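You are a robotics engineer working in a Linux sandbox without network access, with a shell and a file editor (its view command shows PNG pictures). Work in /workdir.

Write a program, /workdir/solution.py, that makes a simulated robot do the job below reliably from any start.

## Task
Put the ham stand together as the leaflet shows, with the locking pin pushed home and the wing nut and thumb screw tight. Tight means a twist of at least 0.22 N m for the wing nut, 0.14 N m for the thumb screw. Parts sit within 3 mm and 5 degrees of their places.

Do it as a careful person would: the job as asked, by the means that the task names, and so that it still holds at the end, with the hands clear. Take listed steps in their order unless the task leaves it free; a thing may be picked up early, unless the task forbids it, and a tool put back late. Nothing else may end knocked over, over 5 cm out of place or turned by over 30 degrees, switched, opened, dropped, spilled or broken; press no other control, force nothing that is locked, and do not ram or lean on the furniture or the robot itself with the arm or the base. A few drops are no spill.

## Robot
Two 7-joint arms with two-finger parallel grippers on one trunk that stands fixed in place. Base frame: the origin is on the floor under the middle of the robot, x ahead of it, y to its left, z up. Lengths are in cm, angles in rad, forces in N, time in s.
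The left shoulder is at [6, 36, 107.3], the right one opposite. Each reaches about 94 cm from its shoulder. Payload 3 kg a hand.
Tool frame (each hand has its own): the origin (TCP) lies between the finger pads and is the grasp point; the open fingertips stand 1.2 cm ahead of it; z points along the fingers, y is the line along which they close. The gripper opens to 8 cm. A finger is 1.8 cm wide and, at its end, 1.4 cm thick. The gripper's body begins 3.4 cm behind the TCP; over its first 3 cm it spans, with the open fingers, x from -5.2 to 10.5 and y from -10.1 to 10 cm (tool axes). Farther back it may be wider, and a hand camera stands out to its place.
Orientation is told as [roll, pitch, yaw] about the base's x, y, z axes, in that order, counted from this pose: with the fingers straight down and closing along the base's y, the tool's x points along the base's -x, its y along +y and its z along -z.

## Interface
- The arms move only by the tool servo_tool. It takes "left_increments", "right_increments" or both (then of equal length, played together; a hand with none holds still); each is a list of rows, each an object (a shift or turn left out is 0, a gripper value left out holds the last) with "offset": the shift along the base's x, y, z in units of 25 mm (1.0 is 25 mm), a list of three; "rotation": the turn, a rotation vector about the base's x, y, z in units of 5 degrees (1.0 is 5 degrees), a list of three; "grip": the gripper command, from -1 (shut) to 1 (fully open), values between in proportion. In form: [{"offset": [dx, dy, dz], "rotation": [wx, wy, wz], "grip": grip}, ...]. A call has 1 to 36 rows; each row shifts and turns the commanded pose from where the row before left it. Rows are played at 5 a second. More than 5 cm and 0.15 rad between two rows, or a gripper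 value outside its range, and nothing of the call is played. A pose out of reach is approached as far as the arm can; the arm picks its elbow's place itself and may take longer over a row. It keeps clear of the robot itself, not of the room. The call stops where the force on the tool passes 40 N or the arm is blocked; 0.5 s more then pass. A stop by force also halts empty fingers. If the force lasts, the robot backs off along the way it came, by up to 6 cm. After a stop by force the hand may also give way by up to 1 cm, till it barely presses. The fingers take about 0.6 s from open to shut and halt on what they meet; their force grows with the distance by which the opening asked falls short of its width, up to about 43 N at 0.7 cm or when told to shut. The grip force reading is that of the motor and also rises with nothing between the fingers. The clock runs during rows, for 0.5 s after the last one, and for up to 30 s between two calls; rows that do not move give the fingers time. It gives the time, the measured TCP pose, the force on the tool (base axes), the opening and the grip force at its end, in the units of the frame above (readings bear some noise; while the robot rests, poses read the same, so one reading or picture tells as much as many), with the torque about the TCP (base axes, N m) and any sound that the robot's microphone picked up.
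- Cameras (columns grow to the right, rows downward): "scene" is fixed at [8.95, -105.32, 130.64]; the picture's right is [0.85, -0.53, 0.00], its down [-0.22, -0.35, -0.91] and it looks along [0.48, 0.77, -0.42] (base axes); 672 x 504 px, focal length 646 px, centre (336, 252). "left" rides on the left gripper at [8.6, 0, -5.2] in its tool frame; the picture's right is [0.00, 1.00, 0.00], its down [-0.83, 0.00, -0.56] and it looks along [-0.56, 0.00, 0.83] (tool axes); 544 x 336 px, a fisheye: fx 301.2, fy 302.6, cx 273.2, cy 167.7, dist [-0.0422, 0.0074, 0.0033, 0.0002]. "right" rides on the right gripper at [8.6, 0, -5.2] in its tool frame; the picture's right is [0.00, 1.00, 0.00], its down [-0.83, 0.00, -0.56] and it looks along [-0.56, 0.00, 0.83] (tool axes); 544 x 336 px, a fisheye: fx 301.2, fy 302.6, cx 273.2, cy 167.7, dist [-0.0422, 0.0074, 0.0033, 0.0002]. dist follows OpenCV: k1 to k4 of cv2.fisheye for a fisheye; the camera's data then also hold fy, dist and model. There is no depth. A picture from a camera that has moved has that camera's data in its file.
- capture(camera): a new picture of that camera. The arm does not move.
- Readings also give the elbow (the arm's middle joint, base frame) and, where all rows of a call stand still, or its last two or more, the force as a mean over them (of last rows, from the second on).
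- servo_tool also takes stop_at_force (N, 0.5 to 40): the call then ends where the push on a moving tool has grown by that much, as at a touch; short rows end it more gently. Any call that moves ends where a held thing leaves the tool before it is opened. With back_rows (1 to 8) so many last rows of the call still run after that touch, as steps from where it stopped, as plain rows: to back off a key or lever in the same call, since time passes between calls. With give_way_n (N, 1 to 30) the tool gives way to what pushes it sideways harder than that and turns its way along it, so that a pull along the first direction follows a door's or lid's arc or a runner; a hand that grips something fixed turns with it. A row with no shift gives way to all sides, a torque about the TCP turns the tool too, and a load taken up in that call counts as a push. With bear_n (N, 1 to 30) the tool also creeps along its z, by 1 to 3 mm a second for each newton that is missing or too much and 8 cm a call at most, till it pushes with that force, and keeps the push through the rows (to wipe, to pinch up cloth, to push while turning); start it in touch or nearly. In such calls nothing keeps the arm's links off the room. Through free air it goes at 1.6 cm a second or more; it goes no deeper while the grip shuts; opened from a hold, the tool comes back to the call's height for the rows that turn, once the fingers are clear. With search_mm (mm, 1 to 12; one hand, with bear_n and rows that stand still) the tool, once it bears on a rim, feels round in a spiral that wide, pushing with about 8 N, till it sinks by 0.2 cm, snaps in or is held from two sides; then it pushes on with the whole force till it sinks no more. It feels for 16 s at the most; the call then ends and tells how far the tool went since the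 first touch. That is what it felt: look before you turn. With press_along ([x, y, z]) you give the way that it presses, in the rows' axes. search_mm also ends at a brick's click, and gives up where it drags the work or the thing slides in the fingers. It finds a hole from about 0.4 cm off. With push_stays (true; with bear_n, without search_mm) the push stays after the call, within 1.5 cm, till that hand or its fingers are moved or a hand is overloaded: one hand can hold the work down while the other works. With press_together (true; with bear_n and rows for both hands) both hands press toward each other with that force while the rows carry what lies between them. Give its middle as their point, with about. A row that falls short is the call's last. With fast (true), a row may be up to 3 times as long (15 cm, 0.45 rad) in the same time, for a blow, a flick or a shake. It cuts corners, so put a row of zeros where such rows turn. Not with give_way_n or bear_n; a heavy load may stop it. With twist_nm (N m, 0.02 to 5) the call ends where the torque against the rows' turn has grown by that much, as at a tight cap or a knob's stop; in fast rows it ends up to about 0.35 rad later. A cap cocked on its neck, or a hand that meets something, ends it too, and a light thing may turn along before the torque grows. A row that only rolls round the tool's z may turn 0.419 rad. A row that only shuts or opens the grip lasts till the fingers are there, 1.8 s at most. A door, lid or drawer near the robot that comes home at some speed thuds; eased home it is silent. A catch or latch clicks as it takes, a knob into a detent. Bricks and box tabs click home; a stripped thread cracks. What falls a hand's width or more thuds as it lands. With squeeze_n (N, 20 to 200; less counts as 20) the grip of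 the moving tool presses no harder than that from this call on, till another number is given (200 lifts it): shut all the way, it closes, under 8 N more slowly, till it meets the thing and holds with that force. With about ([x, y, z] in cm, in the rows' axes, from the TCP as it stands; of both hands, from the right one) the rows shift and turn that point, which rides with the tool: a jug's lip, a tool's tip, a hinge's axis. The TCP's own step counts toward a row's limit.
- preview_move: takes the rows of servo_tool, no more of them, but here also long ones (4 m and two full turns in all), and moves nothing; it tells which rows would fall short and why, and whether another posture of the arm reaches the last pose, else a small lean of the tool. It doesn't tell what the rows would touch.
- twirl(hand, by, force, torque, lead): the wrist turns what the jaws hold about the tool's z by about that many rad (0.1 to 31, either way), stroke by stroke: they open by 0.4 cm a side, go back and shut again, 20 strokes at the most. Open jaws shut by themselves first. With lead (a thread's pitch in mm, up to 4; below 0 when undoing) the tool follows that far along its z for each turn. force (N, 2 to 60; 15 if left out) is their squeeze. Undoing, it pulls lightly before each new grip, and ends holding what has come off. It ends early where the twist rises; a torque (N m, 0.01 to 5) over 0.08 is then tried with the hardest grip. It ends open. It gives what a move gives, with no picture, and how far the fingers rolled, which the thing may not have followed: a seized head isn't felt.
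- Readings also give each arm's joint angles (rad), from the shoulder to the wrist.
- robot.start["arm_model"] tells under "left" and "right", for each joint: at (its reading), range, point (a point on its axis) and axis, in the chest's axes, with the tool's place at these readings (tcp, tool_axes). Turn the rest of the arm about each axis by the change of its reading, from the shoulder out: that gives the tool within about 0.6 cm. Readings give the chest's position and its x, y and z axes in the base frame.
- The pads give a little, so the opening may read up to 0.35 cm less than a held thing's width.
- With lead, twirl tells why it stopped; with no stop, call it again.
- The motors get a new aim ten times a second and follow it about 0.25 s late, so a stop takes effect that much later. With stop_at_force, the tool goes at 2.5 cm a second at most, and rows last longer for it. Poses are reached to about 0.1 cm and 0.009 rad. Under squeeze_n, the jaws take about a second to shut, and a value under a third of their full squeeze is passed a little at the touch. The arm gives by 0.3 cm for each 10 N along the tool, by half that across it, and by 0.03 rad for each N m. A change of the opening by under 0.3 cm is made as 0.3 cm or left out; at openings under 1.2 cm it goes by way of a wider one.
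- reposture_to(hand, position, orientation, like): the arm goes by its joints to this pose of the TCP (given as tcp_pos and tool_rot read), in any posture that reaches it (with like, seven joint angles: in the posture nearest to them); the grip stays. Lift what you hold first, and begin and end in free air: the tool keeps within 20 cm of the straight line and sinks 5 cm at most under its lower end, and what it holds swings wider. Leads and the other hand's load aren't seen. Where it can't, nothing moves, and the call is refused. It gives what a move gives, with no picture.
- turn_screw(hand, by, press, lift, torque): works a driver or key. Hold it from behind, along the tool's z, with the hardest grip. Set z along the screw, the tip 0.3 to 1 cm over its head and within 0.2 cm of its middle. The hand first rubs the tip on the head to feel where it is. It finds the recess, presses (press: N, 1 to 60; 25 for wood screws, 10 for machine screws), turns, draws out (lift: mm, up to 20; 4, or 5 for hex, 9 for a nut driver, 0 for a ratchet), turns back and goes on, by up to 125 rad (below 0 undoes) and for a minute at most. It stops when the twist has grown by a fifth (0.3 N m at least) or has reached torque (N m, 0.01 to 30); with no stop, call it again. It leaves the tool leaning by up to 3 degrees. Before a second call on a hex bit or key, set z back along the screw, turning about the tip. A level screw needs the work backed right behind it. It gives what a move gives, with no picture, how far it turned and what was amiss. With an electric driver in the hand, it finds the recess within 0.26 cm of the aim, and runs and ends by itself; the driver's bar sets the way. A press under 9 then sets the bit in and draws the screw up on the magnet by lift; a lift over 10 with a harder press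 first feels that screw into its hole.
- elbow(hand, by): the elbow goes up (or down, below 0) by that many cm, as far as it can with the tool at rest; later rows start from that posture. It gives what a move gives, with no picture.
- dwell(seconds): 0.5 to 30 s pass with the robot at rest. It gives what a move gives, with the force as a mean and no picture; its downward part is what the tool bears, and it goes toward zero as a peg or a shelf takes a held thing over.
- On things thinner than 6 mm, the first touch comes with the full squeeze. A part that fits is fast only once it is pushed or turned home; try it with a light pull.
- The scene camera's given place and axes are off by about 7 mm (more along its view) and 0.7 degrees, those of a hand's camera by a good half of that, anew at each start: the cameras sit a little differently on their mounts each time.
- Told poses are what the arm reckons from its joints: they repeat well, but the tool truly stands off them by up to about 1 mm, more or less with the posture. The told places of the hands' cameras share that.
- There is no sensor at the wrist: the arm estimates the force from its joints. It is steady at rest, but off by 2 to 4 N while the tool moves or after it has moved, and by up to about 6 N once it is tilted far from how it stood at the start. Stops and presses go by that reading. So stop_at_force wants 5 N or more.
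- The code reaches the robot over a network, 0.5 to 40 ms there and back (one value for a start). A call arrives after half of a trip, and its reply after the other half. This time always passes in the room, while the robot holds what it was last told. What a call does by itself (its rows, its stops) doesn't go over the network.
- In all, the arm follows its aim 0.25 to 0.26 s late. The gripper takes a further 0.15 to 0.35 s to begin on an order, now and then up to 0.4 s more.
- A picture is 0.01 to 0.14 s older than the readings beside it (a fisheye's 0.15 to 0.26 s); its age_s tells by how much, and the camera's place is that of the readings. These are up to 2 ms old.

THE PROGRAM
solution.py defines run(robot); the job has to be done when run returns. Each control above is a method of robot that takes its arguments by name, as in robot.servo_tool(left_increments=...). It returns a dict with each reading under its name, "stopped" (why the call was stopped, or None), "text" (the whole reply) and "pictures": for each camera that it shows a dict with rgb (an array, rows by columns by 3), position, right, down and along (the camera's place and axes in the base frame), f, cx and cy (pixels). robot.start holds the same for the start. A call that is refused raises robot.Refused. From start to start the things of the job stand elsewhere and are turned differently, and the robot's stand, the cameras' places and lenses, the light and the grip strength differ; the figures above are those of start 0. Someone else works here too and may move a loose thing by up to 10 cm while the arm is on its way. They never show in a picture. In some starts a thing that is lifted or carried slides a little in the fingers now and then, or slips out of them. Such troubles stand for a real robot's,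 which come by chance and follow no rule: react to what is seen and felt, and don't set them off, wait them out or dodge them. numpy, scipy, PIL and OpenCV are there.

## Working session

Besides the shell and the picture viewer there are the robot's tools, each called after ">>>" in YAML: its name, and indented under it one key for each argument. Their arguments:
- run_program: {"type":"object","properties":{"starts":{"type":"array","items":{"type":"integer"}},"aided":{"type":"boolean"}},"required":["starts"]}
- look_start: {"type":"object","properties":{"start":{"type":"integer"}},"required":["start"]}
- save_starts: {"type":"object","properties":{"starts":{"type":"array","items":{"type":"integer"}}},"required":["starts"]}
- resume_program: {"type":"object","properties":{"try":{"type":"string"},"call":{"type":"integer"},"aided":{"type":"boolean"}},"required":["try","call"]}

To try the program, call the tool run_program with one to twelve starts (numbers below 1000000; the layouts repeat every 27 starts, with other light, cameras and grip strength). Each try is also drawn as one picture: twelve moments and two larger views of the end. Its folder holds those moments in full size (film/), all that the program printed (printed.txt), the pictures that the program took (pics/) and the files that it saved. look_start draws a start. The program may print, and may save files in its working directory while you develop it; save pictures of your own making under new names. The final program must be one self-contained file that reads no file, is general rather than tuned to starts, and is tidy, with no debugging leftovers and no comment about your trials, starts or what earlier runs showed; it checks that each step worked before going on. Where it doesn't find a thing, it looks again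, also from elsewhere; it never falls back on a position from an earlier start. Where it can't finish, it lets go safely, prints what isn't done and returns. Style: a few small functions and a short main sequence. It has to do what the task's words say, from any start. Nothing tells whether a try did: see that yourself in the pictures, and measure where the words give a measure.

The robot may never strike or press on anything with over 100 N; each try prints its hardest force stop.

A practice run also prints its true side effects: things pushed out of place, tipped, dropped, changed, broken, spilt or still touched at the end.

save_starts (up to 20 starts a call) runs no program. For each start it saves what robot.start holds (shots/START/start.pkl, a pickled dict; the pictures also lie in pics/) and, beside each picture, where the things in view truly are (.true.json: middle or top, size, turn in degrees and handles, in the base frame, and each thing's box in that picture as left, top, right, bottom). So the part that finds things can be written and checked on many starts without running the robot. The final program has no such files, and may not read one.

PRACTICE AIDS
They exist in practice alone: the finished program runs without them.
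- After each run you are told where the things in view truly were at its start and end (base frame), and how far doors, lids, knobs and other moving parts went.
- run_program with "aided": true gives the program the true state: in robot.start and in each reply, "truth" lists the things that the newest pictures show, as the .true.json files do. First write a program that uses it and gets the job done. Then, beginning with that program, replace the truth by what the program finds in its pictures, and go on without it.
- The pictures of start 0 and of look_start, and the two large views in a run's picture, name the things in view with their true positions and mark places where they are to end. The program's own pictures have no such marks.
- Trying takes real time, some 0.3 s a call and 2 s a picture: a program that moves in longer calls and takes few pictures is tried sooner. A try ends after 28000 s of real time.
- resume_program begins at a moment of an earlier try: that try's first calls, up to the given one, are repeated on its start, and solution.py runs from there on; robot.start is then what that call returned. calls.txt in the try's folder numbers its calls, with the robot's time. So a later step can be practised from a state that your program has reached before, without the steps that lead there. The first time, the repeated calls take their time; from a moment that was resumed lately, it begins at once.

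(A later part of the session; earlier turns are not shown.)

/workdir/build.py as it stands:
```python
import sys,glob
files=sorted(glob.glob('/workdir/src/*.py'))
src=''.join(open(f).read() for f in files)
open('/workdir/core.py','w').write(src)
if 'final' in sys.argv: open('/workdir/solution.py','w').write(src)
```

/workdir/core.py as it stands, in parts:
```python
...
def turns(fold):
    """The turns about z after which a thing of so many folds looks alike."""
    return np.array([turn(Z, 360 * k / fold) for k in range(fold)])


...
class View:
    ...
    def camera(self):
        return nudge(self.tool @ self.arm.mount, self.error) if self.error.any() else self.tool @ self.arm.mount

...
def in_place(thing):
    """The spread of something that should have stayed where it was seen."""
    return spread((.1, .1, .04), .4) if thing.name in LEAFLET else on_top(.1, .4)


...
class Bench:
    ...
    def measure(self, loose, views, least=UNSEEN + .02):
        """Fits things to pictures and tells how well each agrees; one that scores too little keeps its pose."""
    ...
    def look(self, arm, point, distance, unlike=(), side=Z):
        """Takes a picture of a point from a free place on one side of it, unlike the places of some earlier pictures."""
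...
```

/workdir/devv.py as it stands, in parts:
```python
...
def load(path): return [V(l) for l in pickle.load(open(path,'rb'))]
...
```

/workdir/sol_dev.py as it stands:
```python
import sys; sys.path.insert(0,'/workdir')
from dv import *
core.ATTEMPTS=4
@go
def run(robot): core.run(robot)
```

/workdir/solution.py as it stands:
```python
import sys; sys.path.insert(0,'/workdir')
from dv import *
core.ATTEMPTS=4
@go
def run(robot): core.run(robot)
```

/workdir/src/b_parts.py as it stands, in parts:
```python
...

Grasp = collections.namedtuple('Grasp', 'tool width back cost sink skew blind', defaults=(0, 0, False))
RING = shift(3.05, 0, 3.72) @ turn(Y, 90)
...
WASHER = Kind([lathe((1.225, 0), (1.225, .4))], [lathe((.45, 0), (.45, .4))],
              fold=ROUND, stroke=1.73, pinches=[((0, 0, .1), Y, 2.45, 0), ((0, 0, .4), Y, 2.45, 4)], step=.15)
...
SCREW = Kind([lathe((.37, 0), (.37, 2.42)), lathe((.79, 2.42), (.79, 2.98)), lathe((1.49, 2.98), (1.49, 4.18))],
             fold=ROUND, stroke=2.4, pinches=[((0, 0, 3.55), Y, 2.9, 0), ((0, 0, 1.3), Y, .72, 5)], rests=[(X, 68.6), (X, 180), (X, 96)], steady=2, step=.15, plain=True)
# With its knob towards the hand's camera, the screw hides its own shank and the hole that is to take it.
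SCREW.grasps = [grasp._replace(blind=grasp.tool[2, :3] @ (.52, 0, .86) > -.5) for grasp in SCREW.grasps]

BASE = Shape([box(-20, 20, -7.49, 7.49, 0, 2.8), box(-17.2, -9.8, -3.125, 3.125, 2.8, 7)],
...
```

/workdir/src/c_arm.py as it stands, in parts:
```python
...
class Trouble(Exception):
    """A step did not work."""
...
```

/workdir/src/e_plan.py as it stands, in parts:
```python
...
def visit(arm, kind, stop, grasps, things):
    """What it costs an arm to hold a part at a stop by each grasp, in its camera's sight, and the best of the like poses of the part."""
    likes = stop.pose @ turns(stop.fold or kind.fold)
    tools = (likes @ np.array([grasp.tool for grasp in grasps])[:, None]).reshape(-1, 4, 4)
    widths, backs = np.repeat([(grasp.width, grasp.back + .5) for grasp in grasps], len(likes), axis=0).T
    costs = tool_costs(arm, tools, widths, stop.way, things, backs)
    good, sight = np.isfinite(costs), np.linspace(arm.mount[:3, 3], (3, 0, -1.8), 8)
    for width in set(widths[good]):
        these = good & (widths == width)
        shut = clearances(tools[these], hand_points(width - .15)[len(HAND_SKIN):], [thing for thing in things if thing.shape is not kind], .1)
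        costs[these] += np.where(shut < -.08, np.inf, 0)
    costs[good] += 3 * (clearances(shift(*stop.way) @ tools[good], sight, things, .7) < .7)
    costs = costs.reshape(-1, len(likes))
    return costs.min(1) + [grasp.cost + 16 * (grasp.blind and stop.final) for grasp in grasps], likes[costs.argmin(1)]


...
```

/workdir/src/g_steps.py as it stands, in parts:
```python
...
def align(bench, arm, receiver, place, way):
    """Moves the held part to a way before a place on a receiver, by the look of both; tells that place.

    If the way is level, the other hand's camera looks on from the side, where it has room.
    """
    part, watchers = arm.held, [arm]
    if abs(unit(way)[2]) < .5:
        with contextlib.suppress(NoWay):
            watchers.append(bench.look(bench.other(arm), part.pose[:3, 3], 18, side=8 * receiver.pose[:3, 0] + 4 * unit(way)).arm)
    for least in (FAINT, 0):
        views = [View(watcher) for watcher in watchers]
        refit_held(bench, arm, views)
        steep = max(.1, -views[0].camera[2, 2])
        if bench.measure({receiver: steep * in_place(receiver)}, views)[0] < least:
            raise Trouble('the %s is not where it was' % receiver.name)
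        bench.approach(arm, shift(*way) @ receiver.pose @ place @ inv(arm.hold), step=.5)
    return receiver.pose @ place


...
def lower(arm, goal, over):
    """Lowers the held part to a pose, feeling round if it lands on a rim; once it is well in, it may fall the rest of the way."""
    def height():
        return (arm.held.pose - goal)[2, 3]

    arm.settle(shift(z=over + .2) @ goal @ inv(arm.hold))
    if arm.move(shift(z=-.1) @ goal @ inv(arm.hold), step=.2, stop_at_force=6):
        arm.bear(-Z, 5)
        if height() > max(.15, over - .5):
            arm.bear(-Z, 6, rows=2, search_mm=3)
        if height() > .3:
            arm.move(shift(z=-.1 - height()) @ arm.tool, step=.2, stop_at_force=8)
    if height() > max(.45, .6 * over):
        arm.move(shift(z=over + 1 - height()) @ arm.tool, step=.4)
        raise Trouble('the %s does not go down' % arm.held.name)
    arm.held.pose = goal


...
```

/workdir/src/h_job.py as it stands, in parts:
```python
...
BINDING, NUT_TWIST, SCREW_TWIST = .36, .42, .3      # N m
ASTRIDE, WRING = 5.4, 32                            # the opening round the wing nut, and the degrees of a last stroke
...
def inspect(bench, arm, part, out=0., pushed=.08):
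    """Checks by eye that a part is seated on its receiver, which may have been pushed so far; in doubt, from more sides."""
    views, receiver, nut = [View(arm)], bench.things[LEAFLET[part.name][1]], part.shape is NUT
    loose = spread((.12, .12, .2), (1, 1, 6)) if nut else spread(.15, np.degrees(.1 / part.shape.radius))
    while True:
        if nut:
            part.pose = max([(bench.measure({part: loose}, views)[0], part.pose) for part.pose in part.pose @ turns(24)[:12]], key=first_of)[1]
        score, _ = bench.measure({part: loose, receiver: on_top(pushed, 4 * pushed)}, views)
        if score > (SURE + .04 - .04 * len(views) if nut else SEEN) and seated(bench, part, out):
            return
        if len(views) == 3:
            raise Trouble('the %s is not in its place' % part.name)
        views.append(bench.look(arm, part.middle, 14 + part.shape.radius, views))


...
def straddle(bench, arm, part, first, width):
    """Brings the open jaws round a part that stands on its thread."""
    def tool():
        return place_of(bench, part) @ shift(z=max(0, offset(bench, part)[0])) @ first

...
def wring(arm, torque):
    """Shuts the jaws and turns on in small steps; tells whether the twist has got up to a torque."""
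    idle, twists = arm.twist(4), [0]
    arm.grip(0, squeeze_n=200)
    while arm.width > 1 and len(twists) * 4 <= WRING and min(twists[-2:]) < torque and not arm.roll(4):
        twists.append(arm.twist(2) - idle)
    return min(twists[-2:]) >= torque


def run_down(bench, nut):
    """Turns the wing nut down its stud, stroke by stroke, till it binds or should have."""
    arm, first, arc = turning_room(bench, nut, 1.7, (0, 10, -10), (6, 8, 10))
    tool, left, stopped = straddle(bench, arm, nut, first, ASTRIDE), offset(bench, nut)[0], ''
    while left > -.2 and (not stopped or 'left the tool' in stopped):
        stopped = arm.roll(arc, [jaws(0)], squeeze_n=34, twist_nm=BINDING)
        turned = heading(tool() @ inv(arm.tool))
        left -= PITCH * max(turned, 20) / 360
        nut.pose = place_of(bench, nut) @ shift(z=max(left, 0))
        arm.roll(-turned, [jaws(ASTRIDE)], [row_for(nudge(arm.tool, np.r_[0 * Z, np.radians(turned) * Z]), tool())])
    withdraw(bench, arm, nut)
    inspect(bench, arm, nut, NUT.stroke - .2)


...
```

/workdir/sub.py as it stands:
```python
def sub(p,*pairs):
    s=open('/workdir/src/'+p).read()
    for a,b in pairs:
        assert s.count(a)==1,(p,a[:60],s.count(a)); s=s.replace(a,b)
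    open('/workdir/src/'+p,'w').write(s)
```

```bash
cd /workdir; cat > p.py <<'EOF'
from sub import sub
sub('b_parts.py',
("defaults=(0, 0, False))", "defaults=(0, 0, 0))"),
("""# With its knob towards the hand's camera, the screw hides its own shank and the hole that is to take it.
SCREW.grasps = [grasp._replace(blind=grasp.tool[2, :3] @ (.52, 0, .86) > -.5) for grasp in SCREW.grasps]
""", """# Blind grasps cost more: the hand's camera sees the washer edge on, or the screw's knob hides the shank and the hole that is to take it.
WASHER.grasps = [grasp._replace(blind=3 * (abs(grasp.tool[2, :3] @ (.86, 0, -.52)) < .2)) for grasp in WASHER.grasps]
SCREW.grasps = [grasp._replace(blind=16 * (grasp.tool[2, :3] @ (.52, 0, .86) > -.5)) for grasp in SCREW.grasps]
"""))
sub('e_plan.py', ("grasp.cost + 16 * (grasp.blind and stop.final)", "grasp.cost + grasp.blind * stop.final"))
sub('g_steps.py',
("        if height() > max(.15, over - .5):\n", "        if height() > over - .5 > .1:\n"),
("    if height() > max(.45, .6 * over):\n", "    if height() > .6 * max(1, over):\n"),
("""        steep = max(.1, -views[0].camera[2, 2])
        if bench.measure({receiver: steep * in_place(receiver)}, views)[0] < least:
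            raise""", """        steep, loose = max(.1, -views[0].camera[2, 2]), in_place(receiver)
        if bench.measure({receiver: steep * loose}, views)[0] < least and bench.measure({receiver: 2 * loose}, views, 1)[0] < least:
            raise"""))
sub('h_job.py',
("""    while True:
        if nut:
            part.pose = max([(bench.measure({part: loose}, views)[0], part.pose) for part.pose in part.pose @ turns(24)[:12]], key=first_of)[1]
""", """    for part.pose in [part.pose] * 3:
        if nut:
            part.pose = max([(bench.measure({part: loose}, views)[0], part.pose) for part.pose in part.pose @ turns(24)[:12]], key=first_of)[1]
"""),
("""        if len(views) == 3:
            raise Trouble('the %s is not in its place' % part.name)
        views.append(bench.look(arm, part.middle, 14 + part.shape.radius, views))
""", """        if len(views) < 3:
            views.append(bench.look(arm, part.middle, 14 + part.shape.radius, views))
    raise Trouble('the %s is not in its place' % part.name)
"""),
('''"""Shuts the jaws and turns on in small steps; tells whether the twist has got up to a torque."""''',
 '''"""Shuts the jaws and turns on in small steps; tells whether the twist has got up to a torque, or has long stayed close to it."""'''),
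("    return min(twists[-2:]) >= torque\n", "    return min(twists[-2:]) >= torque or np.convolve(twists, np.ones(3) / 3).max() > .78 * torque\n"),
("""    straddle(bench, arm, nut, first, ASTRIDE)
    tight = wring(arm, NUT_TWIST)
""", """    arm.shunned.append(straddle(bench, arm, nut, first, ASTRIDE)())
    tight = wring(arm, NUT_TWIST)
"""))
EOF
python p.py; python build.py; cp sol_dev.py solution.py; (OMP_NUM_THREADS=1 timeout 550 python smoke.py 0 2>&1 | tail -5) & (OMP_NUM_THREADS=1 timeout 550 python t15.py was,win,thu 0 3 13 16 2>&1 | tail -30 | cut -c1-170); wait
```

```text
442 The ham stand is together.
442 clock 0 real 46
0 23s  was:r0 win:l28(8)Tr80Wl10 thu:l0Tr200Wr0
3 52s  was:r0 win:SHOVEr15(11)l15(9)Tr80Wr32 thu:r1Tr200Wr0
13 30s  was:r0 win:l28(14)Tr80Wl10 thu:r1Tr200Wr0
16 19s  was:r1 win:r28(7)Tr80Wr0 thu:r0Tr200Wr0
```

```bash
cd /workdir; python build.py final; cp solution.py keep/final_v2.py; rm -rf keep/src; cp -r src keep/src; python -m pyflakes solution.py 2>&1 | head; grep -n -E "open\(|pickle|truth|print\(" solution.py; cat smoke.py | head -30
```

```text
python3.13: No module named pyflakes
1797:            print('Trouble:', trouble)
1801:    print('Not done: ' + ', '.join(bench.to_do()) if bench.to_do() else 'The ham stand is together.')
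"offline smoke test of solution.py through the dv wrapper: smoke.py START"
import sys,os; sys.path.insert(0,'/workdir')
s=int(sys.argv[1]); os.makedirs('/tmp/w_start%d'%s,exist_ok=True); os.chdir('/tmp/w_start%d'%s)
from fake import *
import warnings; warnings.simplefilter('ignore')
core.rough_fit=lambda*a:0
_s=core.seize
def seize(b,arm,p,g): arm.robot.r.want=g.width; _s(b,arm,p,g)
core.seize=seize
_f=Fake.servo_tool
def servo(s,**k):
    if k.get('bear_n') and 'bench' in CUR:
        for a in CUR['bench'].arms:
            if a.held and a.side+'_increments' in k and a.held.name in('pin','wing nut','thumb screw'):
                d=offset(CUR['bench'],a.held)[0]-dict(p=0,w=.9,t=.8)[a.held.name[0]]
                for _ in range(4): _f(s,**{a.side+'_increments':[dict(offset=list(np.array(k['press_along'])*d/10))]})
    return _f(s,**k)
Fake.servo_tool=servo
import dv
Arm.twist=lambda a,n:float(n==2)
core.take_stock=lambda b,*a:b.things or (seed(b,s%27),b.fences())
exec(open('/workdir/solution.py').read()); run(Fake(s%27))
```

>>> run_program:
  starts: [245,246,249,251,253,255,256,257,261,262,265,267]

```text
start 245: the program ran to its end; ended at 2838 s after 1308 calls; force stops 0; side effects: none; picture: runs/040_start245/film.png
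truly, at the start (base frame, cm): ham stand base middle [67.2, -17.7, 83.5], turned 92.0 degrees; upright arm middle [77.8, 29.6, 92.4], turned 104.0 degrees; locking pin middle [60.6, 17.0, 83.2], turned -90.0 degrees; cradle block middle [76.4, 17.5, 83.6], turned -90.0 degrees; cradle block middle [76.4, 9.5, 83.6], turned -90.0 degrees; steel spike middle [69.5, 7.5, 82.9], turned -90.0 degrees; drip dish middle [58.7, 32.5, 82.4], turned -90.0 degrees; hoof collar middle [67.0, 26.5, 85.3], turned -90.0 degrees; brass washer middle [58.5, 11.3, 82.4], turned -90.0 degrees; wing nut middle [52.8, 11.1, 81.1], turned -179.0 degrees; thumb screw middle [63.0, 7.5, 82.5], turned -90.0 degrees; ham stand parts board middle [66.5, 22.0, 81.7], turned -90.0 degrees; coffee pot middle [64.0, 53.0, 90.0], turned -40.0 degrees; ball of churro dough middle [85.8, -29.7, 82.2], turned 180.0 degrees; small clay dish middle [90.0, -10.0, 81.8], turned 180.0 degrees; ball of churro dough middle [93.0, -29.7, 82.3], turned -180.0 degrees
truly, at the end (base frame, cm): ham stand base middle [55.9, -18.0, 83.5], turned 90.0 degrees; upright arm middle [56.1, -29.1, 92.0], turned 90.0 degrees; locking pin middle [59.0, -31.5, 85.2], turned 90.0 degrees; cradle block middle [51.3, -5.5, 84.3], turned -90.0 degrees; cradle block middle [60.5, -5.4, 84.3], turned 90.0 degrees; steel spike middle [55.9, -5.4, 83.5], turned 134.0 degrees; drip dish middle [55.9, -18.0, 83.3], turned 90.0 degrees; hoof collar middle [56.1, -29.2, 104.9], turned 90.0 degrees; brass washer middle [56.1, -32.2, 101.7], turned -151.0 degrees; wing nut middle [56.0, -32.1, 103.0], turned 76.0 degrees; thumb screw middle [56.1, -26.1, 108.6], turned 121.0 degrees; coffee pot middle [64.0, 53.0, 90.0], turned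 -40.0 degrees; leaflet middle [67.6, -62.2, 93.3], turned -86.0 degrees
Trouble: the dish is not in its place
Trouble: the pin is not in its place
Trouble: the left arm falls short
Trouble: the left arm finds no free way
Trouble: the left arm falls short
The ham stand is together.

start 246: the program ran to its end; ended at 1975 s after 913 calls; force stops 0; side effects: none; picture: runs/040_start246/film.png
truly, at the start (base frame, cm): ham stand base middle [72.9, -27.6, 83.5], turned -90.0 degrees; upright arm middle [80.0, 22.1, 92.4], turned -90.0 degrees; locking pin middle [65.6, 7.0, 83.2], turned -90.0 degrees; cradle block middle [81.4, 7.5, 83.6], turned -90.0 degrees; cradle block middle [81.4, -0.5, 83.6], turned -90.0 degrees; steel spike middle [74.5, -2.5, 82.9], turned -90.0 degrees; drip dish middle [63.7, 22.5, 82.4], turned -90.0 degrees; hoof collar middle [72.0, 16.5, 85.3], turned -90.0 degrees; brass washer middle [63.5, 1.2, 82.4], turned -90.0 degrees; wing nut middle [58.1, -0.4, 81.1], turned 17.0 degrees; thumb screw middle [68.0, -2.5, 82.5], turned -90.0 degrees; coffee pot middle [69.0, 43.0, 90.0], turned -40.0 degrees; ham stand parts board middle [71.5, 12.0, 81.7], turned -90.0 degrees; ripe tomato middle [89.7, 3.0, 82.4], turned -150.0 degrees; clay dish on the table middle [95.0, 21.0, 81.8], turned 180.0 degrees
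truly, at the end (base frame, cm): ham stand base middle [72.9, -27.6, 83.5], turned -90.0 degrees; upright arm middle [72.8, -16.4, 92.0], turned -91.0 degrees; locking pin middle [70.3, -14.0, 85.2], turned -91.0 degrees; cradle block middle [77.4, -40.1, 84.3], turned 90.0 degrees; cradle block middle [68.3, -40.0, 84.3], turned -90.0 degrees; steel spike middle [72.8, -40.0, 83.5], turned -117.0 degrees; drip dish middle [72.9, -27.5, 83.3], turned 90.0 degrees; hoof collar middle [72.9, -16.4, 104.9], turned -89.0 degrees; brass washer middle [72.9, -13.5, 101.7], turned 151.0 degrees; wing nut middle [72.9, -13.5, 103.0], turned -11.0 degrees; thumb screw middle [72.9, -19.5, 108.6], turned -105.0 degrees; coffee pot middle [69.0, 43.0, 90.0], turned -40.0 degrees
Trouble: the dish has slipped out
Trouble: the dish has slipped out
The ham stand is together.

start 249: the program ran to its end; ended at 1547 s after 722 calls; force stops 0; side effects: none; picture: runs/040_start249/film.png
truly, at the start (base frame, cm): ham stand base middle [71.8, -23.0, 83.5], turned -94.0 degrees; upright arm middle [96.8, 28.9, 85.2], turned 82.0 degrees; locking pin middle [65.7, 12.0, 83.2], turned -90.0 degrees; cradle block middle [81.4, 12.5, 83.6], turned -90.0 degrees; cradle block middle [81.4, 4.5, 83.6], turned -90.0 degrees; steel spike middle [74.5, 2.5, 82.9], turned -90.0 degrees; drip dish middle [59.5, 29.1, 82.4], turned -86.0 degrees; hoof collar middle [73.6, 21.8, 85.3], turned 178.0 degrees; brass washer middle [63.5, 6.2, 82.4], turned -90.0 degrees; wing nut middle [73.2, 11.0, 82.1], turned 95.0 degrees; thumb screw middle [68.0, 2.5, 82.5], turned -90.0 degrees; ham stand parts board middle [71.5, 17.0, 81.7], turned -90.0 degrees; coffee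 pot middle [69.0, 48.0, 90.0], turned -40.0 degrees; ball of churro dough middle [90.8, -34.7, 82.2], turned 180.0 degrees
truly, at the end (base frame, cm): ham stand base middle [71.8, -23.0, 83.5], turned -94.0 degrees; upright arm middle [72.6, -11.9, 92.0], turned -94.0 degrees; locking pin middle [70.2, -9.3, 85.2], turned -94.0 degrees; cradle block middle [75.5, -35.8, 84.3], turned 86.0 degrees; cradle block middle [66.3, -35.1, 84.3], turned -94.0 degrees; steel spike middle [70.9, -35.5, 83.5], turned 54.0 degrees; drip dish middle [71.8, -23.0, 83.3], turned -94.0 degrees; hoof collar middle [72.6, -11.9, 104.9], turned -94.0 degrees; brass washer middle [72.9, -8.9, 101.7], turned 27.0 degrees; wing nut middle [72.8, -8.9, 103.0], turned -36.0 degrees; thumb screw middle [72.4, -14.9, 108.6], turned 116.0 degrees; coffee pot middle [69.0, 48.0, 90.0], turned -40.0 degrees
truly, parts that move: bread grater crank turns from 0 (shut) to 360 (open) degrees: 0 at the start, 0 to 0 on the way, 0 at the end
The ham stand is together.

start 251: the program ran to its end; ended at 1642 s after 749 calls; force stops 0; side effects: none; picture: runs/040_start251/film.png
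truly, at the start (base frame, cm): ham stand base middle [71.8, -19.3, 83.5], turned -91.0 degrees; upright arm middle [76.5, 27.7, 92.4], turned 44.0 degrees; locking pin middle [60.7, 17.0, 83.2], turned -90.0 degrees; cradle block middle [76.4, 17.5, 83.6], turned -90.0 degrees; cradle block middle [76.4, 9.5, 83.6], turned -90.0 degrees; steel spike middle [69.5, 7.5, 82.9], turned -90.0 degrees; drip dish middle [58.7, 32.5, 82.4], turned -90.0 degrees; hoof collar middle [67.0, 26.5, 85.3], turned -90.0 degrees; brass washer middle [58.5, 11.2, 82.4], turned -90.0 degrees; wing nut middle [71.1, 19.5, 82.1], turned 176.0 degrees; thumb screw middle [55.6, -6.9, 81.1], turned 174.0 degrees; ham stand parts board middle [66.5, 22.0, 81.7], turned -90.0 degrees; coffee pot middle [64.0, 53.0, 90.0], turned -40.0 degrees; ripe tomato middle [84.7, 13.0, 82.4], turned -150.0 degrees; ripe tomato middle [90.1, 20.2, 82.5], turned -120.0 degrees; ball of churro dough middle [85.8, -29.7, 82.2], turned 180.0 degrees
truly, at the end (base frame, cm): ham stand base middle [72.0, -19.3, 83.5], turned -92.0 degrees; upright arm middle [72.3, -8.2, 92.0], turned -93.0 degrees; locking pin middle [69.9, -5.7, 85.2], turned -93.0 degrees; cradle block middle [76.1, -31.9, 84.3], turned 88.0 degrees; cradle block middle [67.0, -31.7, 84.3], turned -92.0 degrees; steel spike middle [71.5, -31.8, 83.5], turned 118.0 degrees; drip dish middle [72.0, -19.3, 83.3], turned 89.0 degrees; hoof collar middle [72.3, -8.2, 104.9], turned -93.0 degrees; brass washer middle [72.4, -5.3, 101.7], turned -1.0 degrees; wing nut middle [72.4, -5.2, 103.0], turned -33.0 degrees; thumb screw middle [72.1, -11.3, 108.6], turned -78.0 degrees; coffee pot middle [64.0, 53.0, 90.0], turned -40.0 degrees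; leaflet middle [65.1, -63.1, 93.3], turned -97.0 degrees
Trouble: the dish is not in its place
The ham stand is together.

start 253: the program ran to its end; ended at 2178 s after 987 calls; force stops 0; side effects: none; picture: runs/040_start253/film.png
truly, at the start (base frame, cm): ham stand base middle [72.8, -15.0, 83.5], turned -91.0 degrees; upright arm middle [80.0, 37.1, 92.4], turned -90.0 degrees; locking pin middle [65.6, 22.0, 83.2], turned -90.0 degrees; cradle block middle [81.4, 22.5, 83.6], turned -90.0 degrees; cradle block middle [81.4, 14.5, 83.6], turned -90.0 degrees; steel spike middle [74.5, 12.5, 82.9], turned -90.0 degrees; drip dish middle [63.7, 37.5, 82.4], turned -90.0 degrees; hoof collar middle [72.0, 31.5, 85.3], turned -90.0 degrees; brass washer middle [63.5, 16.2, 82.4], turned -90.0 degrees; wing nut middle [63.0, 27.5, 82.5], turned 0.0 degrees; thumb screw middle [58.0, 7.9, 81.5], turned -147.0 degrees; ham stand parts board middle [71.5, 27.0, 81.7], turned -90.0 degrees; coffee pot middle [69.0, 58.0, 90.0], turned -40.0 degrees
truly, at the end (base frame, cm): ham stand base middle [72.8, -15.0, 83.5], turned -91.0 degrees; upright arm middle [72.9, -3.8, 92.0], turned -92.0 degrees; locking pin middle [70.4, -1.4, 85.2], turned -91.0 degrees; cradle block middle [77.3, -27.5, 84.3], turned 90.0 degrees; cradle block middle [68.1, -27.4, 84.3], turned -91.0 degrees; steel spike middle [72.7, -27.5, 83.5], turned 57.0 degrees; drip dish middle [72.9, -15.0, 83.3], turned 89.0 degrees; hoof collar middle [72.9, -3.8, 104.9], turned -90.0 degrees; brass washer middle [73.0, -0.9, 101.7], turned 148.0 degrees; wing nut middle [73.0, -0.9, 103.0], turned 131.0 degrees; thumb screw middle [72.9, -6.9, 108.6], turned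 -104.0 degrees; coffee pot middle [69.0, 58.0, 90.0], turned -40.0 degrees; leaflet middle [69.5, -58.4, 93.3], turned -89.0 degrees
truly, parts that move: monday lid of the morning pill box turns from 0 (shut) to 110 (open) degrees: -0 at the start, -0 to -0 on the way, -0 at the end
Trouble: the first block has slipped out
Trouble: the thumb screw does not go down
The ham stand is together.

start 255: the program ran to its end; ended at 2082 s after 1006 calls; force stops 1, the hardest at 55 N; side effects: none; picture: runs/040_start255/film.png
truly, at the start (base frame, cm): ham stand base middle [74.7, -20.3, 83.5], turned -89.0 degrees; upright arm middle [85.0, 32.1, 92.4], turned -90.0 degrees; locking pin middle [70.7, 17.0, 83.2], turned -90.0 degrees; cradle block middle [86.4, 17.5, 83.6], turned -90.0 degrees; cradle block middle [86.4, 9.5, 83.6], turned -90.0 degrees; steel spike middle [79.5, 7.5, 82.9], turned -90.0 degrees; drip dish middle [68.7, 32.5, 82.4], turned -90.0 degrees; hoof collar middle [77.4, 32.2, 85.3], turned -95.0 degrees; brass washer middle [68.5, 11.2, 82.4], turned -90.0 degrees; wing nut middle [80.0, 13.0, 82.1], turned 70.0 degrees; thumb screw middle [73.0, 7.5, 82.5], turned -90.0 degrees; ham stand parts board middle [76.5, 22.0, 81.7], turned -90.0 degrees
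truly, at the end (base frame, cm): ham stand base middle [74.7, -20.3, 83.5], turned -89.0 degrees; upright arm middle [74.6, -9.2, 92.0], turned -90.0 degrees; locking pin middle [72.0, -6.8, 85.2], turned -90.0 degrees; cradle block middle [79.5, -32.7, 84.3], turned 91.0 degrees; cradle block middle [70.2, -32.8, 84.3], turned -89.0 degrees; steel spike middle [74.8, -32.8, 83.5], turned 90.0 degrees; drip dish middle [74.7, -20.3, 83.3], turned -89.0 degrees; hoof collar middle [74.6, -9.2, 104.9], turned -89.0 degrees; brass washer middle [74.5, -6.3, 101.7], turned 12.0 degrees; wing nut middle [74.6, -6.2, 103.0], turned -44.0 degrees; thumb screw middle [74.6, -12.3, 108.6], turned -89.0 degrees
Trouble: the first block has slipped out
Trouble: the dish does not go down
Trouble: stopped in row 12 (left hand): the force on the tool passed its limit at 55 N (the readings are from after the stop); the commanded pose is now the measured one
The ham stand is together.

start 256: the program ran to its end; ended at 1430 s after 684 calls; force stops 0; side effects: none; picture: runs/040_start256/film.png
truly, at the start (base frame, cm): ham stand base middle [65.3, -13.1, 83.5], turned -96.0 degrees; upright arm middle [76.3, 34.7, 92.4], turned 79.0 degrees; locking pin middle [60.7, 22.0, 83.2], turned -90.0 degrees; cradle block middle [76.4, 22.5, 83.6], turned -90.0 degrees; cradle block middle [76.4, 14.5, 83.6], turned -90.0 degrees; steel spike middle [69.5, 12.5, 82.9], turned -90.0 degrees; drip dish middle [58.7, 37.5, 82.4], turned -90.0 degrees; hoof collar middle [67.0, 31.5, 85.3], turned -90.0 degrees; brass washer middle [58.5, 16.2, 82.4], turned -90.0 degrees; wing nut middle [64.8, 17.2, 82.1], turned -175.0 degrees; thumb screw middle [63.0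, 12.5, 82.5], turned -90.0 degrees; coffee pot middle [64.0, 58.0, 90.0], turned -40.0 degrees; ham stand parts board middle [66.5, 27.0, 81.7], turned -90.0 degrees; ball of churro dough middle [85.8, -24.7, 82.2], turned 180.0 degrees
truly, at the end (base frame, cm): ham stand base middle [65.3, -13.1, 83.5], turned -96.0 degrees; upright arm middle [66.4, -2.0, 92.0], turned -97.0 degrees; locking pin middle [64.1, 0.6, 85.2], turned -97.0 degrees; cradle block middle [68.6, -26.1, 84.3], turned 84.0 degrees; cradle block middle [59.4, -25.1, 84.3], turned -95.0 degrees; steel spike middle [64.1, -25.6, 83.5], turned -6.0 degrees; drip dish middle [65.2, -13.2, 83.3], turned -96.0 degrees; hoof collar middle [66.4, -2.0, 104.9], turned -96.0 degrees; brass washer middle [66.7, 0.9, 101.7], turned 143.0 degrees; wing nut middle [66.7, 0.9, 103.0], turned -73.0 degrees; thumb screw middle [66.0, -5.1, 108.6], turned 53.0 degrees; coffee pot middle [64.0, 58.0, 90.0], turned -40.0 degrees; leaflet middle [66.1, -59.9, 93.3], turned -84.0 degrees
The ham stand is together.

start 257: the program ran to its end; ended at 2071 s after 879 calls; force stops 2, the hardest at 96 N; side effects: none; picture: runs/040_start257/film.png
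truly, at the start (base frame, cm): ham stand base middle [65.4, -29.8, 83.5], turned -82.0 degrees; upright arm middle [80.0, 22.2, 92.4], turned -90.0 degrees; locking pin middle [65.7, 7.0, 83.2], turned -90.0 degrees; cradle block middle [81.4, 7.5, 83.6], turned -90.0 degrees; cradle block middle [81.4, -0.5, 83.6], turned -90.0 degrees; steel spike middle [74.5, -2.5, 82.9], turned -90.0 degrees; drip dish middle [61.0, 20.3, 82.4], turned 7.0 degrees; hoof collar middle [72.0, 16.5, 85.3], turned -90.0 degrees; brass washer middle [63.5, 1.3, 82.4], turned -90.0 degrees; wing nut middle [57.7, 4.4, 81.1], turned -101.0 degrees; thumb screw middle [58.2, -4.3, 81.6], turned -159.0 degrees; ham stand parts board middle [71.5, 12.0, 81.7], turned -90.0 degrees; coffee pot middle [69.0, 43.0, 90.0], turned -40.0 degrees
truly, at the end (base frame, cm): ham stand base middle [65.5, -29.8, 83.5], turned -82.0 degrees; upright arm middle [63.9, -18.8, 92.0], turned -83.0 degrees; locking pin middle [61.1, -16.8, 85.2], turned -83.0 degrees; cradle block middle [71.8, -41.5, 84.3], turned 98.0 degrees; cradle block middle [62.7, -42.8, 84.3], turned -81.0 degrees; steel spike middle [67.2, -42.2, 83.5], turned -112.0 degrees; drip dish middle [65.5, -29.8, 83.3], turned 99.0 degrees; hoof collar middle [63.9, -18.8, 104.9], turned -81.0 degrees; brass washer middle [63.5, -15.8, 101.7], turned 155.0 degrees; wing nut middle [63.5, -15.8, 103.0], turned -3.0 degrees; thumb screw middle [64.3, -21.8, 108.6], turned -79.0 degrees; coffee pot middle [69.0, 43.0, 90.0], turned -40.0 degrees
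truly, parts that move: tomato mill crank turns from 0 (shut) to 360 (open) degrees: 0 at the start, 0 to 0 on the way, 0 at the end
Trouble: the jaws missed the wing nut
Trouble: the wing nut is not in sight
The ham stand is together.

start 261: the program ran to its end; ended at 1872 s after 880 calls; force stops 0; side effects: none; picture: runs/040_start261/film.png
truly, at the start (base frame, cm): ham stand base middle [62.9, -28.8, 83.5], turned -97.0 degrees; upright arm middle [75.0, 22.1, 92.4], turned -90.0 degrees; locking pin middle [60.7, 7.0, 83.2], turned -90.0 degrees; cradle block middle [76.4, 7.5, 83.6], turned -90.0 degrees; cradle block middle [76.4, -0.5, 83.6], turned -90.0 degrees; steel spike middle [69.5, -2.5, 82.9], turned -90.0 degrees; drip dish middle [58.7, 22.5, 82.4], turned -90.0 degrees; hoof collar middle [67.0, 16.5, 85.3], turned -90.0 degrees; brass washer middle [58.5, 1.2, 82.4], turned -90.0 degrees; wing nut middle [52.9, 12.1, 81.1], turned 176.0 degrees; thumb screw middle [63.0, -2.5, 82.5], turned -90.0 degrees; ham stand parts board middle [66.5, 12.0, 81.7], turned -90.0 degrees; coffee pot middle [64.0, 43.0, 90.0], turned -40.0 degrees; ripe tomato middle [84.7, 3.0, 82.4], turned -150.0 degrees; ball of churro dough middle [85.8, -39.7, 82.2], turned 180.0 degrees
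truly, at the end (base frame, cm): ham stand base middle [62.9, -28.8, 83.5], turned -97.0 degrees; upright arm middle [64.4, -17.7, 92.0], turned -98.0 degrees; locking pin middle [62.2, -15.0, 85.2], turned -98.0 degrees; cradle block middle [65.9, -41.8, 84.3], turned 82.0 degrees; cradle block middle [56.8, -40.6, 84.3], turned -98.0 degrees; steel spike middle [61.3, -41.1, 83.5], turned -8.0 degrees; drip dish middle [63.0, -28.7, 83.3], turned -97.0 degrees; hoof collar middle [64.3, -17.7, 104.9], turned -98.0 degrees; brass washer middle [64.8, -14.8, 101.7], turned -40.0 degrees; wing nut middle [64.8, -14.8, 103.0], turned 74.0 degrees; thumb screw middle [63.9, -20.7, 108.6], turned 110.0 degrees; coffee pot middle [64.0, 43.0, 90.0], turned -40.0 degrees; leaflet middle [64.3, -73.3, 93.3], turned -92.0 degrees
truly, parts that move: churro maker crank turns from 0 (shut) to 360 (open) degrees: 0 at the start, 0 to 0 on the way, 0 at the end
Trouble: the wing nut has slipped out
The ham stand is together.

start 262: the program ran to its end; ended at 2537 s after 1229 calls; force stops 0; side effects: none; picture: runs/040_start262/film.png
truly, at the start (base frame, cm): ham stand base middle [76.6, -18.6, 83.5], turned -92.0 degrees; upright arm middle [85.0, 32.1, 92.4], turned -90.0 degrees; locking pin middle [70.7, 17.0, 83.2], turned -90.0 degrees; cradle block middle [86.4, 17.5, 83.6], turned -90.0 degrees; cradle block middle [86.4, 9.5, 83.6], turned -90.0 degrees; steel spike middle [79.5, 7.5, 82.9], turned -90.0 degrees; drip dish middle [68.7, 32.5, 82.4], turned -90.0 degrees; hoof collar middle [77.0, 26.5, 85.3], turned -90.0 degrees; brass washer middle [68.5, 11.2, 82.4], turned -90.0 degrees; wing nut middle [79.9, 12.8, 82.1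], turned -14.0 degrees; thumb screw middle [73.0, 7.5, 82.5], turned -90.0 degrees; ham stand parts board middle [76.5, 22.0, 81.7], turned -90.0 degrees; coffee pot middle [74.0, 53.0, 90.0], turned -40.0 degrees
truly, at the end (base frame, cm): ham stand base middle [66.1, -17.7, 83.5], turned -90.0 degrees; upright arm middle [66.2, -6.5, 92.0], turned -91.0 degrees; locking pin middle [63.7, -4.1, 85.2], turned -91.0 degrees; cradle block middle [70.7, -30.2, 84.3], turned 90.0 degrees; cradle block middle [61.5, -30.2, 84.3], turned -90.0 degrees; steel spike middle [66.1, -30.2, 83.5], turned 60.0 degrees; drip dish middle [66.2, -17.7, 83.3], turned -90.0 degrees; hoof collar middle [66.1, -6.5, 104.9], turned -92.0 degrees; brass washer middle [66.2, -3.6, 101.7], turned -4.0 degrees; wing nut middle [66.2, -3.6, 103.0], turned -39.0 degrees; thumb screw middle [66.0, -9.5, 108.6], turned 27.0 degrees
truly, parts that move: monday lid of the morning pill box turns from 0 (shut) to 110 (open) degrees: -0 at the start, -0 to -0 on the way, -0 at the end
Trouble: the left arm cannot reach
Trouble: the dish has slipped out
Trouble: the dish is not in its place
Trouble: the dish is not in its place
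Trouble: the dish does not go down
The ham stand is together.

start 265: the program ran to its end; ended at 2697 s after 1176 calls; force stops 0; side effects: none; picture: runs/040_start265/film.png
truly, at the start (base frame, cm): ham stand base middle [68.6, -13.3, 83.5], turned 104.0 degrees; upright arm middle [75.0, 37.1, 92.4], turned -90.0 degrees; locking pin middle [60.7, 22.0, 83.2], turned -90.0 degrees; cradle block middle [76.4, 22.5, 83.6], turned -90.0 degrees; cradle block middle [76.4, 14.5, 83.6], turned -90.0 degrees; steel spike middle [69.5, 12.5, 82.9], turned -90.0 degrees; drip dish middle [55.9, 31.7, 82.4], turned 178.0 degrees; hoof collar middle [67.0, 31.5, 85.3], turned -90.0 degrees; brass washer middle [58.5, 16.2, 82.4], turned -90.0 degrees; wing nut middle [76.1, 28.9, 82.1], turned 171.0 degrees; thumb screw middle [63.0, 12.5, 82.5], turned -90.0 degrees; ham stand parts board middle [66.5, 27.0, 81.7], turned -90.0 degrees; coffee pot middle [64.0, 58.0, 90.0], turned -40.0 degrees; ripe tomato middle [84.7, 18.0, 82.4], turned -150.0 degrees; ripe tomato middle [90.1, 25.2, 82.5], turned -120.0 degrees; clay dish on the table middle [90.0, 36.0, 81.8], turned 180.0 degrees
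truly, at the end (base frame, cm): ham stand base middle [57.6, -11.5, 83.5], turned 89.0 degrees; upright arm middle [57.4, -22.7, 92.0], turned 88.0 degrees; locking pin middle [60.0, -25.1, 85.2], turned 88.0 degrees; cradle block middle [53.3, 1.1, 84.3], turned -91.0 degrees; cradle block middle [62.5, 0.9, 84.3], turned 89.0 degrees; steel spike middle [58.0, 1.0, 83.5], turned 179.0 degrees; drip dish middle [57.6, -11.5, 83.3], turned 88.0 degrees; hoof collar middle [57.4, -22.7, 104.9], turned 90.0 degrees; brass washer middle [57.3, -25.7, 101.7], turned 30.0 degrees; wing nut middle [57.3, -25.6, 103.0], turned 83.0 degrees; thumb screw middle [57.4, -19.7, 108.6], turned 89.0 degrees; coffee pot middle [64.0, 58.0, 90.0], turned -40.0 degrees; leaflet middle [64.6, -59.9, 93.3], turned -88.0 degrees
Trouble: the pin is not in its place
Trouble: the pin is not in its place
Trouble: the left arm falls short
Trouble: the pin is not in its place
Trouble: the pin is not in its place
Trouble: the pin is not in its place
The ham stand is together.

start 267: the program ran to its end; ended at 1462 s after 661 calls; force stops 0; side effects: none; picture: runs/040_start267/film.png
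truly, at the start (base frame, cm): ham stand base middle [61.7, -24.6, 83.5], turned -96.0 degrees; upright arm middle [75.5, 23.4, 92.4], turned 93.0 degrees; locking pin middle [60.7, 12.0, 83.2], turned -90.0 degrees; cradle block middle [76.4, 12.5, 83.6], turned -90.0 degrees; cradle block middle [76.4, 4.5, 83.6], turned -90.0 degrees; steel spike middle [53.0, -0.5, 82.3], turned -52.0 degrees; drip dish middle [58.7, 27.5, 82.4], turned -90.0 degrees; hoof collar middle [68.1, 21.3, 85.3], turned -87.0 degrees; brass washer middle [58.5, 6.2, 82.4], turned -90.0 degrees; wing nut middle [58.0, 17.5, 82.5], turned 0.0 degrees; thumb screw middle [63.0, 2.5, 82.5], turned -90.0 degrees; ham stand parts board middle [66.5, 17.0, 81.7], turned -90.0 degrees; coffee pot middle [64.0, 48.0, 90.0], turned -40.0 degrees; ripe tomato middle [84.7, 8.0, 82.4], turned -150.0 degrees; ball of churro dough middle [85.8, -34.7, 82.2], turned 180.0 degrees; clay dish on the table middle [90.0, 26.0, 81.8], turned 180.0 degrees
truly, at the end (base frame, cm): ham stand base middle [61.7, -24.6, 83.5], turned -96.0 degrees; upright arm middle [62.8, -13.5, 92.0], turned -97.0 degrees; locking pin middle [60.5, -10.9, 85.2], turned -97.0 degrees; cradle block middle [65.0, -37.4, 84.3], turned 84.0 degrees; cradle block middle [55.9, -36.5, 84.3], turned -96.0 degrees; steel spike middle [60.5, -37.0, 83.5], turned -68.0 degrees; drip dish middle [61.7, -24.5, 83.3], turned -96.0 degrees; hoof collar middle [62.8, -13.5, 104.9], turned -96.0 degrees; brass washer middle [63.1, -10.6, 101.7], turned -2.0 degrees; wing nut middle [63.1, -10.6, 103.0], turned 1.0 degrees; thumb screw middle [62.4, -16.5, 108.6], turned -97.0 degrees; coffee pot middle [64.0, 48.0, 90.0], turned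 -40.0 degrees; leaflet middle [66.8, -70.4, 93.3], turned -80.0 degrees
The ham stand is together.
```

```bash
cd /workdir; ls runs/040_start257; ls runs/040_start257/pics | wc -l; head -5 runs/040_start257/calls.txt | cut -c1-300; grep -n -i -E "stop|limit" runs/040_start257/calls.txt | cut -c1-260 | head -20; cat pv.py
```

```text
calls.txt
film
film.png
pics
printed.txt
solution.py
344
1 2.2 s servo_tool
2 4.4 s servo_tool
3 5.4 s dwell
4 5.4 s capture
5 6.4 s dwell
"pv.py RUN FROM TO [STEP] [WIDTH]: contact sheet of a try's own pictures; pv.py RUN lists camera places"
import sys,glob,json,cv2,numpy as np
F=sorted(glob.glob('/workdir/runs/%s/pics/*.png'%sys.argv[1]),key=lambda f:int(f.split('/')[-1].split('_')[0]))[3:]
if len(sys.argv)==3:
    for i in eval(sys.argv[2]):
        j=json.load(open(F[i][:-3]+'json')); print(i,F[i].split('/')[-1][:-4],np.round(j['position']),np.round(j['along'],1))
    sys.exit()
a,b=int(sys.argv[2]),int(sys.argv[3]); st=int(sys.argv[4]) if len(sys.argv)>4 else 1; w=int(sys.argv[5]) if len(sys.argv)>5 else 320
ims=[]
for i in range(a,min(b,len(F)),st):
    im=cv2.resize(cv2.imread(F[i]),(w,w*336//544),interpolation=cv2.INTER_AREA); cv2.putText(im,'%d %s'%(i,F[i].split('/')[-1][:-4]),(3,14),0,.5,(0,0,255),1); ims.append(im)
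n=1600//w; ims+=[ims[0]*0]*(-len(ims)%n)
cv2.imwrite('/tmp/a.png',np.vstack([np.hstack(ims[k:k+n]) for k in range(0,len(ims),n)])); print(len(F))
```

View /workdir/runs/040_start257/film.png

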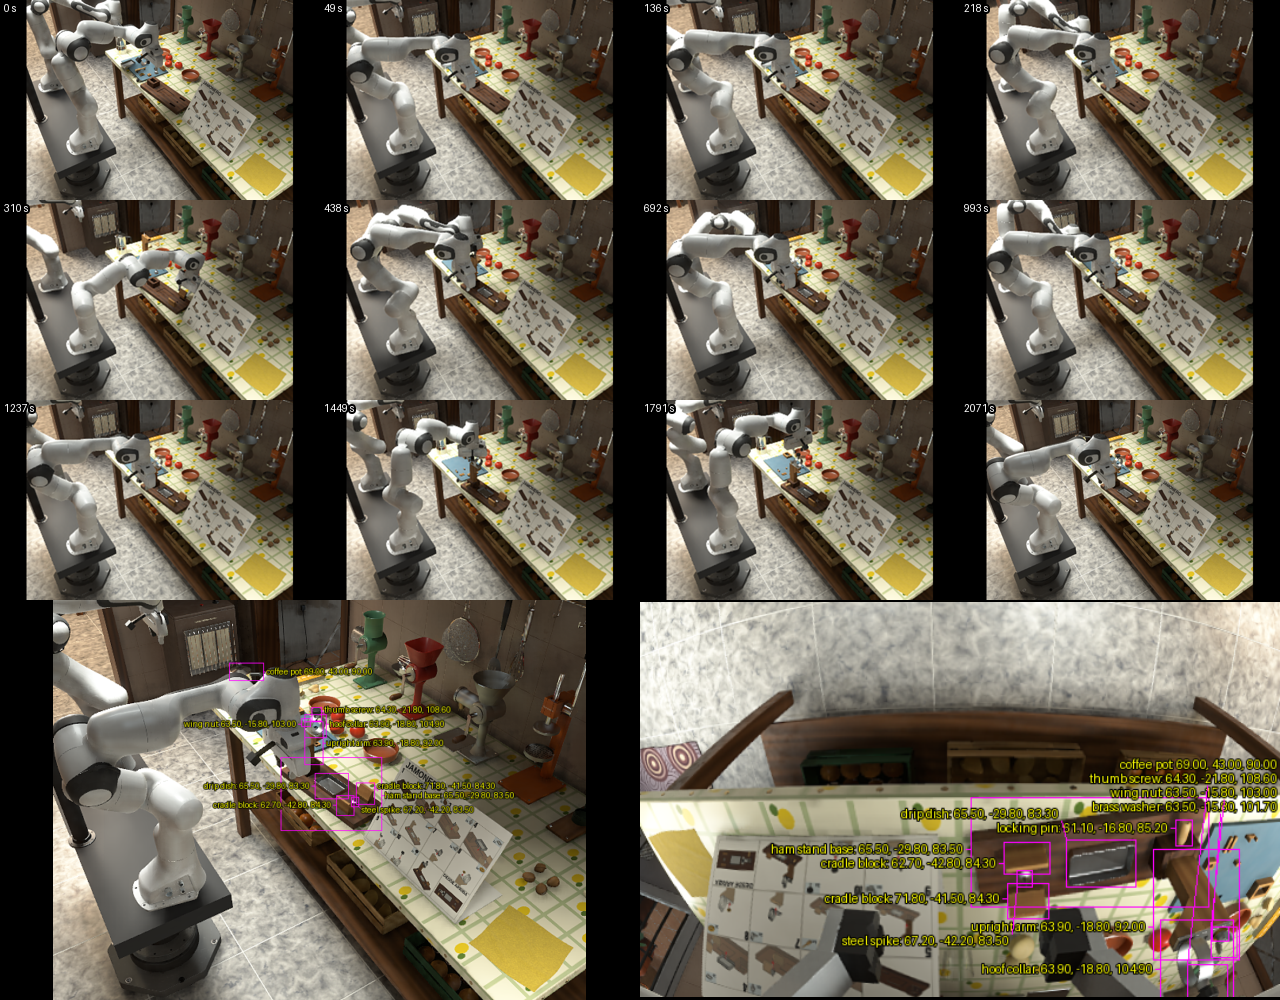

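```bash
cd /workdir; cat runs/040_start257/printed.txt; ls runs/040_start257/pics | sed -n '1,8p'; python - <<'EOF'
import glob,json,numpy as np
F=sorted(glob.glob('/workdir/runs/040_start257/pics/*.json'),key=lambda f:int(f.split('/')[-1].split('_')[0]))[3:]
C=[l.split() for l in open('/workdir/runs/040_start257/calls.txt')]
cap=[c for c in C if c[3]=='capture']
print(len(F),len(cap))
for i,(f,c) in enumerate(zip(F,cap)):
    j=json.load(open(f))
    if 85<=i<=150: print(i,c[0],c[1],f.split('_')[-1][0],np.round(j['position']).astype(int),np.round(j['along'],1),end=' | ' if i%2==0 else '\n')
EOF
```

```text
Trouble: the jaws missed the wing nut
Trouble: the wing nut is not in sight
The ham stand is together.
000_left.json
000_left.png
000_right.json
000_right.png
000_scene.json
000_scene.png
005_left.json
005_left.png
169 169
85 443 841.0 l [62  1 94] [ 0.4  0.4 -0.8]
86 446 849.7 l [75  5 95] [-0.6  0.  -0.8] | 87 449 866.2 l [57  5 95] [-0.1 -0.3 -0.9]
88 452 873.0 l [49 -1 94] [ 0.5  0.2 -0.8] | 89 455 881.7 l [63 -1 94] [-0.5  0.2 -0.8]
90 458 891.7 l [64  2 95] [-0.5 -0.2 -0.8] | 91 461 898.8 l [55  2 97] [ 0.3 -0.2 -0.9]
92 464 905.3 l [54 -6 95] [ 0.3  0.5 -0.8] | 93 468 946.0 r [ 53 -41  94] [ 0.3  0.5 -0.8]
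94 471 951.1 r [ 51 -31  94] [ 0.4 -0.4 -0.8] | 95 475 961.2 r [ 64 -35  94] [-0.6  0.  -0.8]
96 479 978.6 l [52 32 93] [ 0.3 -0.5 -0.8] | 97 482 984.7 l [50 22 93] [ 0.4  0.4 -0.8]
98 485 993.7 l [62 28 93] [-0.5 -0.2 -0.8] | 99 488 1003.4 l [ 93  11 101] [-0.1  0.  -1. ]
100 491 1009.9 l [79 23 91] [ 0.7 -0.6 -0.4] | 101 494 1014.0 l [76  6 91] [ 0.8  0.3 -0.4]
102 498 1035.0 r [87 -1 99] [-0.1  0.  -1. ] | 103 501 1042.5 r [73  4 91] [ 0.8 -0.3 -0.4]
104 504 1046.6 r [74 -7 97] [ 0.7  0.3 -0.7] | 105 511 1069.6 l [ 35  22 125] [ 0.6  0.  -0.8]
106 513 1070.7 r [ 35 -26 125] [ 0.6  0.  -0.8] | 107 517 1090.8 l [ 65  10 107] [ 0.3  0.1 -0.9]
108 520 1097.2 l [ 78  23 105] [-0.3 -0.5 -0.8] | 109 523 1101.9 l [ 83   7 105] [-0.5  0.2 -0.8]
110 526 1109.0 l [ 63  28 100] [ 0.4 -0.7 -0.7] | 111 530 1119.0 r [ 59 -41 107] [ 0.3  0.5 -0.8]
112 533 1123.8 r [ 75 -38 107] [-0.4  0.4 -0.8] | 113 536 1132.6 r [ 62 -23 115] [ 0.2 -0.3 -0.9]
114 539 1138.3 r [ 47 -30 103] [ 0.8 -0.  -0.7] | 115 543 1152.1 l [66  8 96] [ 0.2 -0.3 -0.9]
116 546 1157.8 l [64 -1 95] [ 0.3  0.5 -0.8] | 117 549 1166.6 l [74  7 94] [-0.5 -0.2 -0.8]
118 552 1180.3 l [63  4 93] [-0.5 -0.2 -0.8] | 119 555 1185.8 l [52  8 93] [ 0.3 -0.5 -0.8]
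120 558 1191.0 l [50 -2 93] [ 0.4  0.4 -0.8] | 121 561 1198.6 l [56  7 97] [ 0.2  0.3 -0.9]
122 564 1204.3 l [55 17 95] [ 0.3 -0.5 -0.8] | 123 567 1209.4 l [65 13 95] [-0.5 -0.2 -0.8]
124 571 1246.2 r [81 -4 98] [-0.1  0.  -1. ] | 125 574 1253.7 r [71  3 91] [ 0.7 -0.6 -0.4]
126 578 1264.2 r [88 -2 96] [-0.5 -0.2 -0.8] | 127 581 1273.5 r [ 67 -17 118] [-0.3  0.1 -0.9]
128 584 1278.8 r [ 60 -23 117] [ 0.3  0.5 -0.8] | 129 589 1301.0 l [69 -6 86] [ 0.9  0.1 -0.4]
130 599 1310.6 l [71 -5 87] [ 0.9  0.1 -0.4] | 131 602 1317.9 l [ 61  -6 106] [ 0.2 -0.9 -0.4]
132 605 1320.2 l [ 61  -6 105] [ 0.2 -0.9 -0.4] | 133 612 1328.2 l [ 61  -4 107] [ 0.2 -0.9 -0.4]
134 617 1344.1 r [ 70 -22 113] [-0.4  0.4 -0.8] | 135 684 1568.0 r [ 70 -22 112] [-0.4  0.4 -0.8]
136 689 1587.1 l [ 58  -7 110] [ 0.4 -0.6 -0.7] | 137 724 1621.2 l [ 64  -6 111] [-0.  -0.7 -0.7]
138 734 1657.0 l [ 35  23 125] [ 0.6 -0.  -0.8] | 139 736 1658.0 r [ 35 -25 125] [ 0.6 -0.  -0.8]
140 740 1677.4 l [ 73  12 108] [ 0.   0.1 -1. ] | 141 743 1682.1 l [ 62  16 105] [ 0.5 -0.2 -0.8]
142 746 1687.4 l [ 80  23 105] [-0.3 -0.5 -0.8] | 143 749 1692.2 l [ 85   7 105] [-0.5  0.2 -0.8]
144 753 1704.1 r [ 59 -41 107] [ 0.3  0.5 -0.8] | 145 756 1708.8 r [ 75 -38 108] [-0.4  0.4 -0.8]
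146 759 1717.7 r [ 62 -24 115] [ 0.2 -0.3 -0.9] | 147 762 1723.4 r [ 47 -30 103] [ 0.8 -0.  -0.7]
148 765 1730.9 r [ 56 -16 118] [ 0.6 -0.  -0.8] | 149 768 1736.6 r [ 65 -19 120] [-0.2  0.3 -0.9]
150 772 1745.2 r [ 62 -10  91] [-0.3  0.4 -0.9] | 
```

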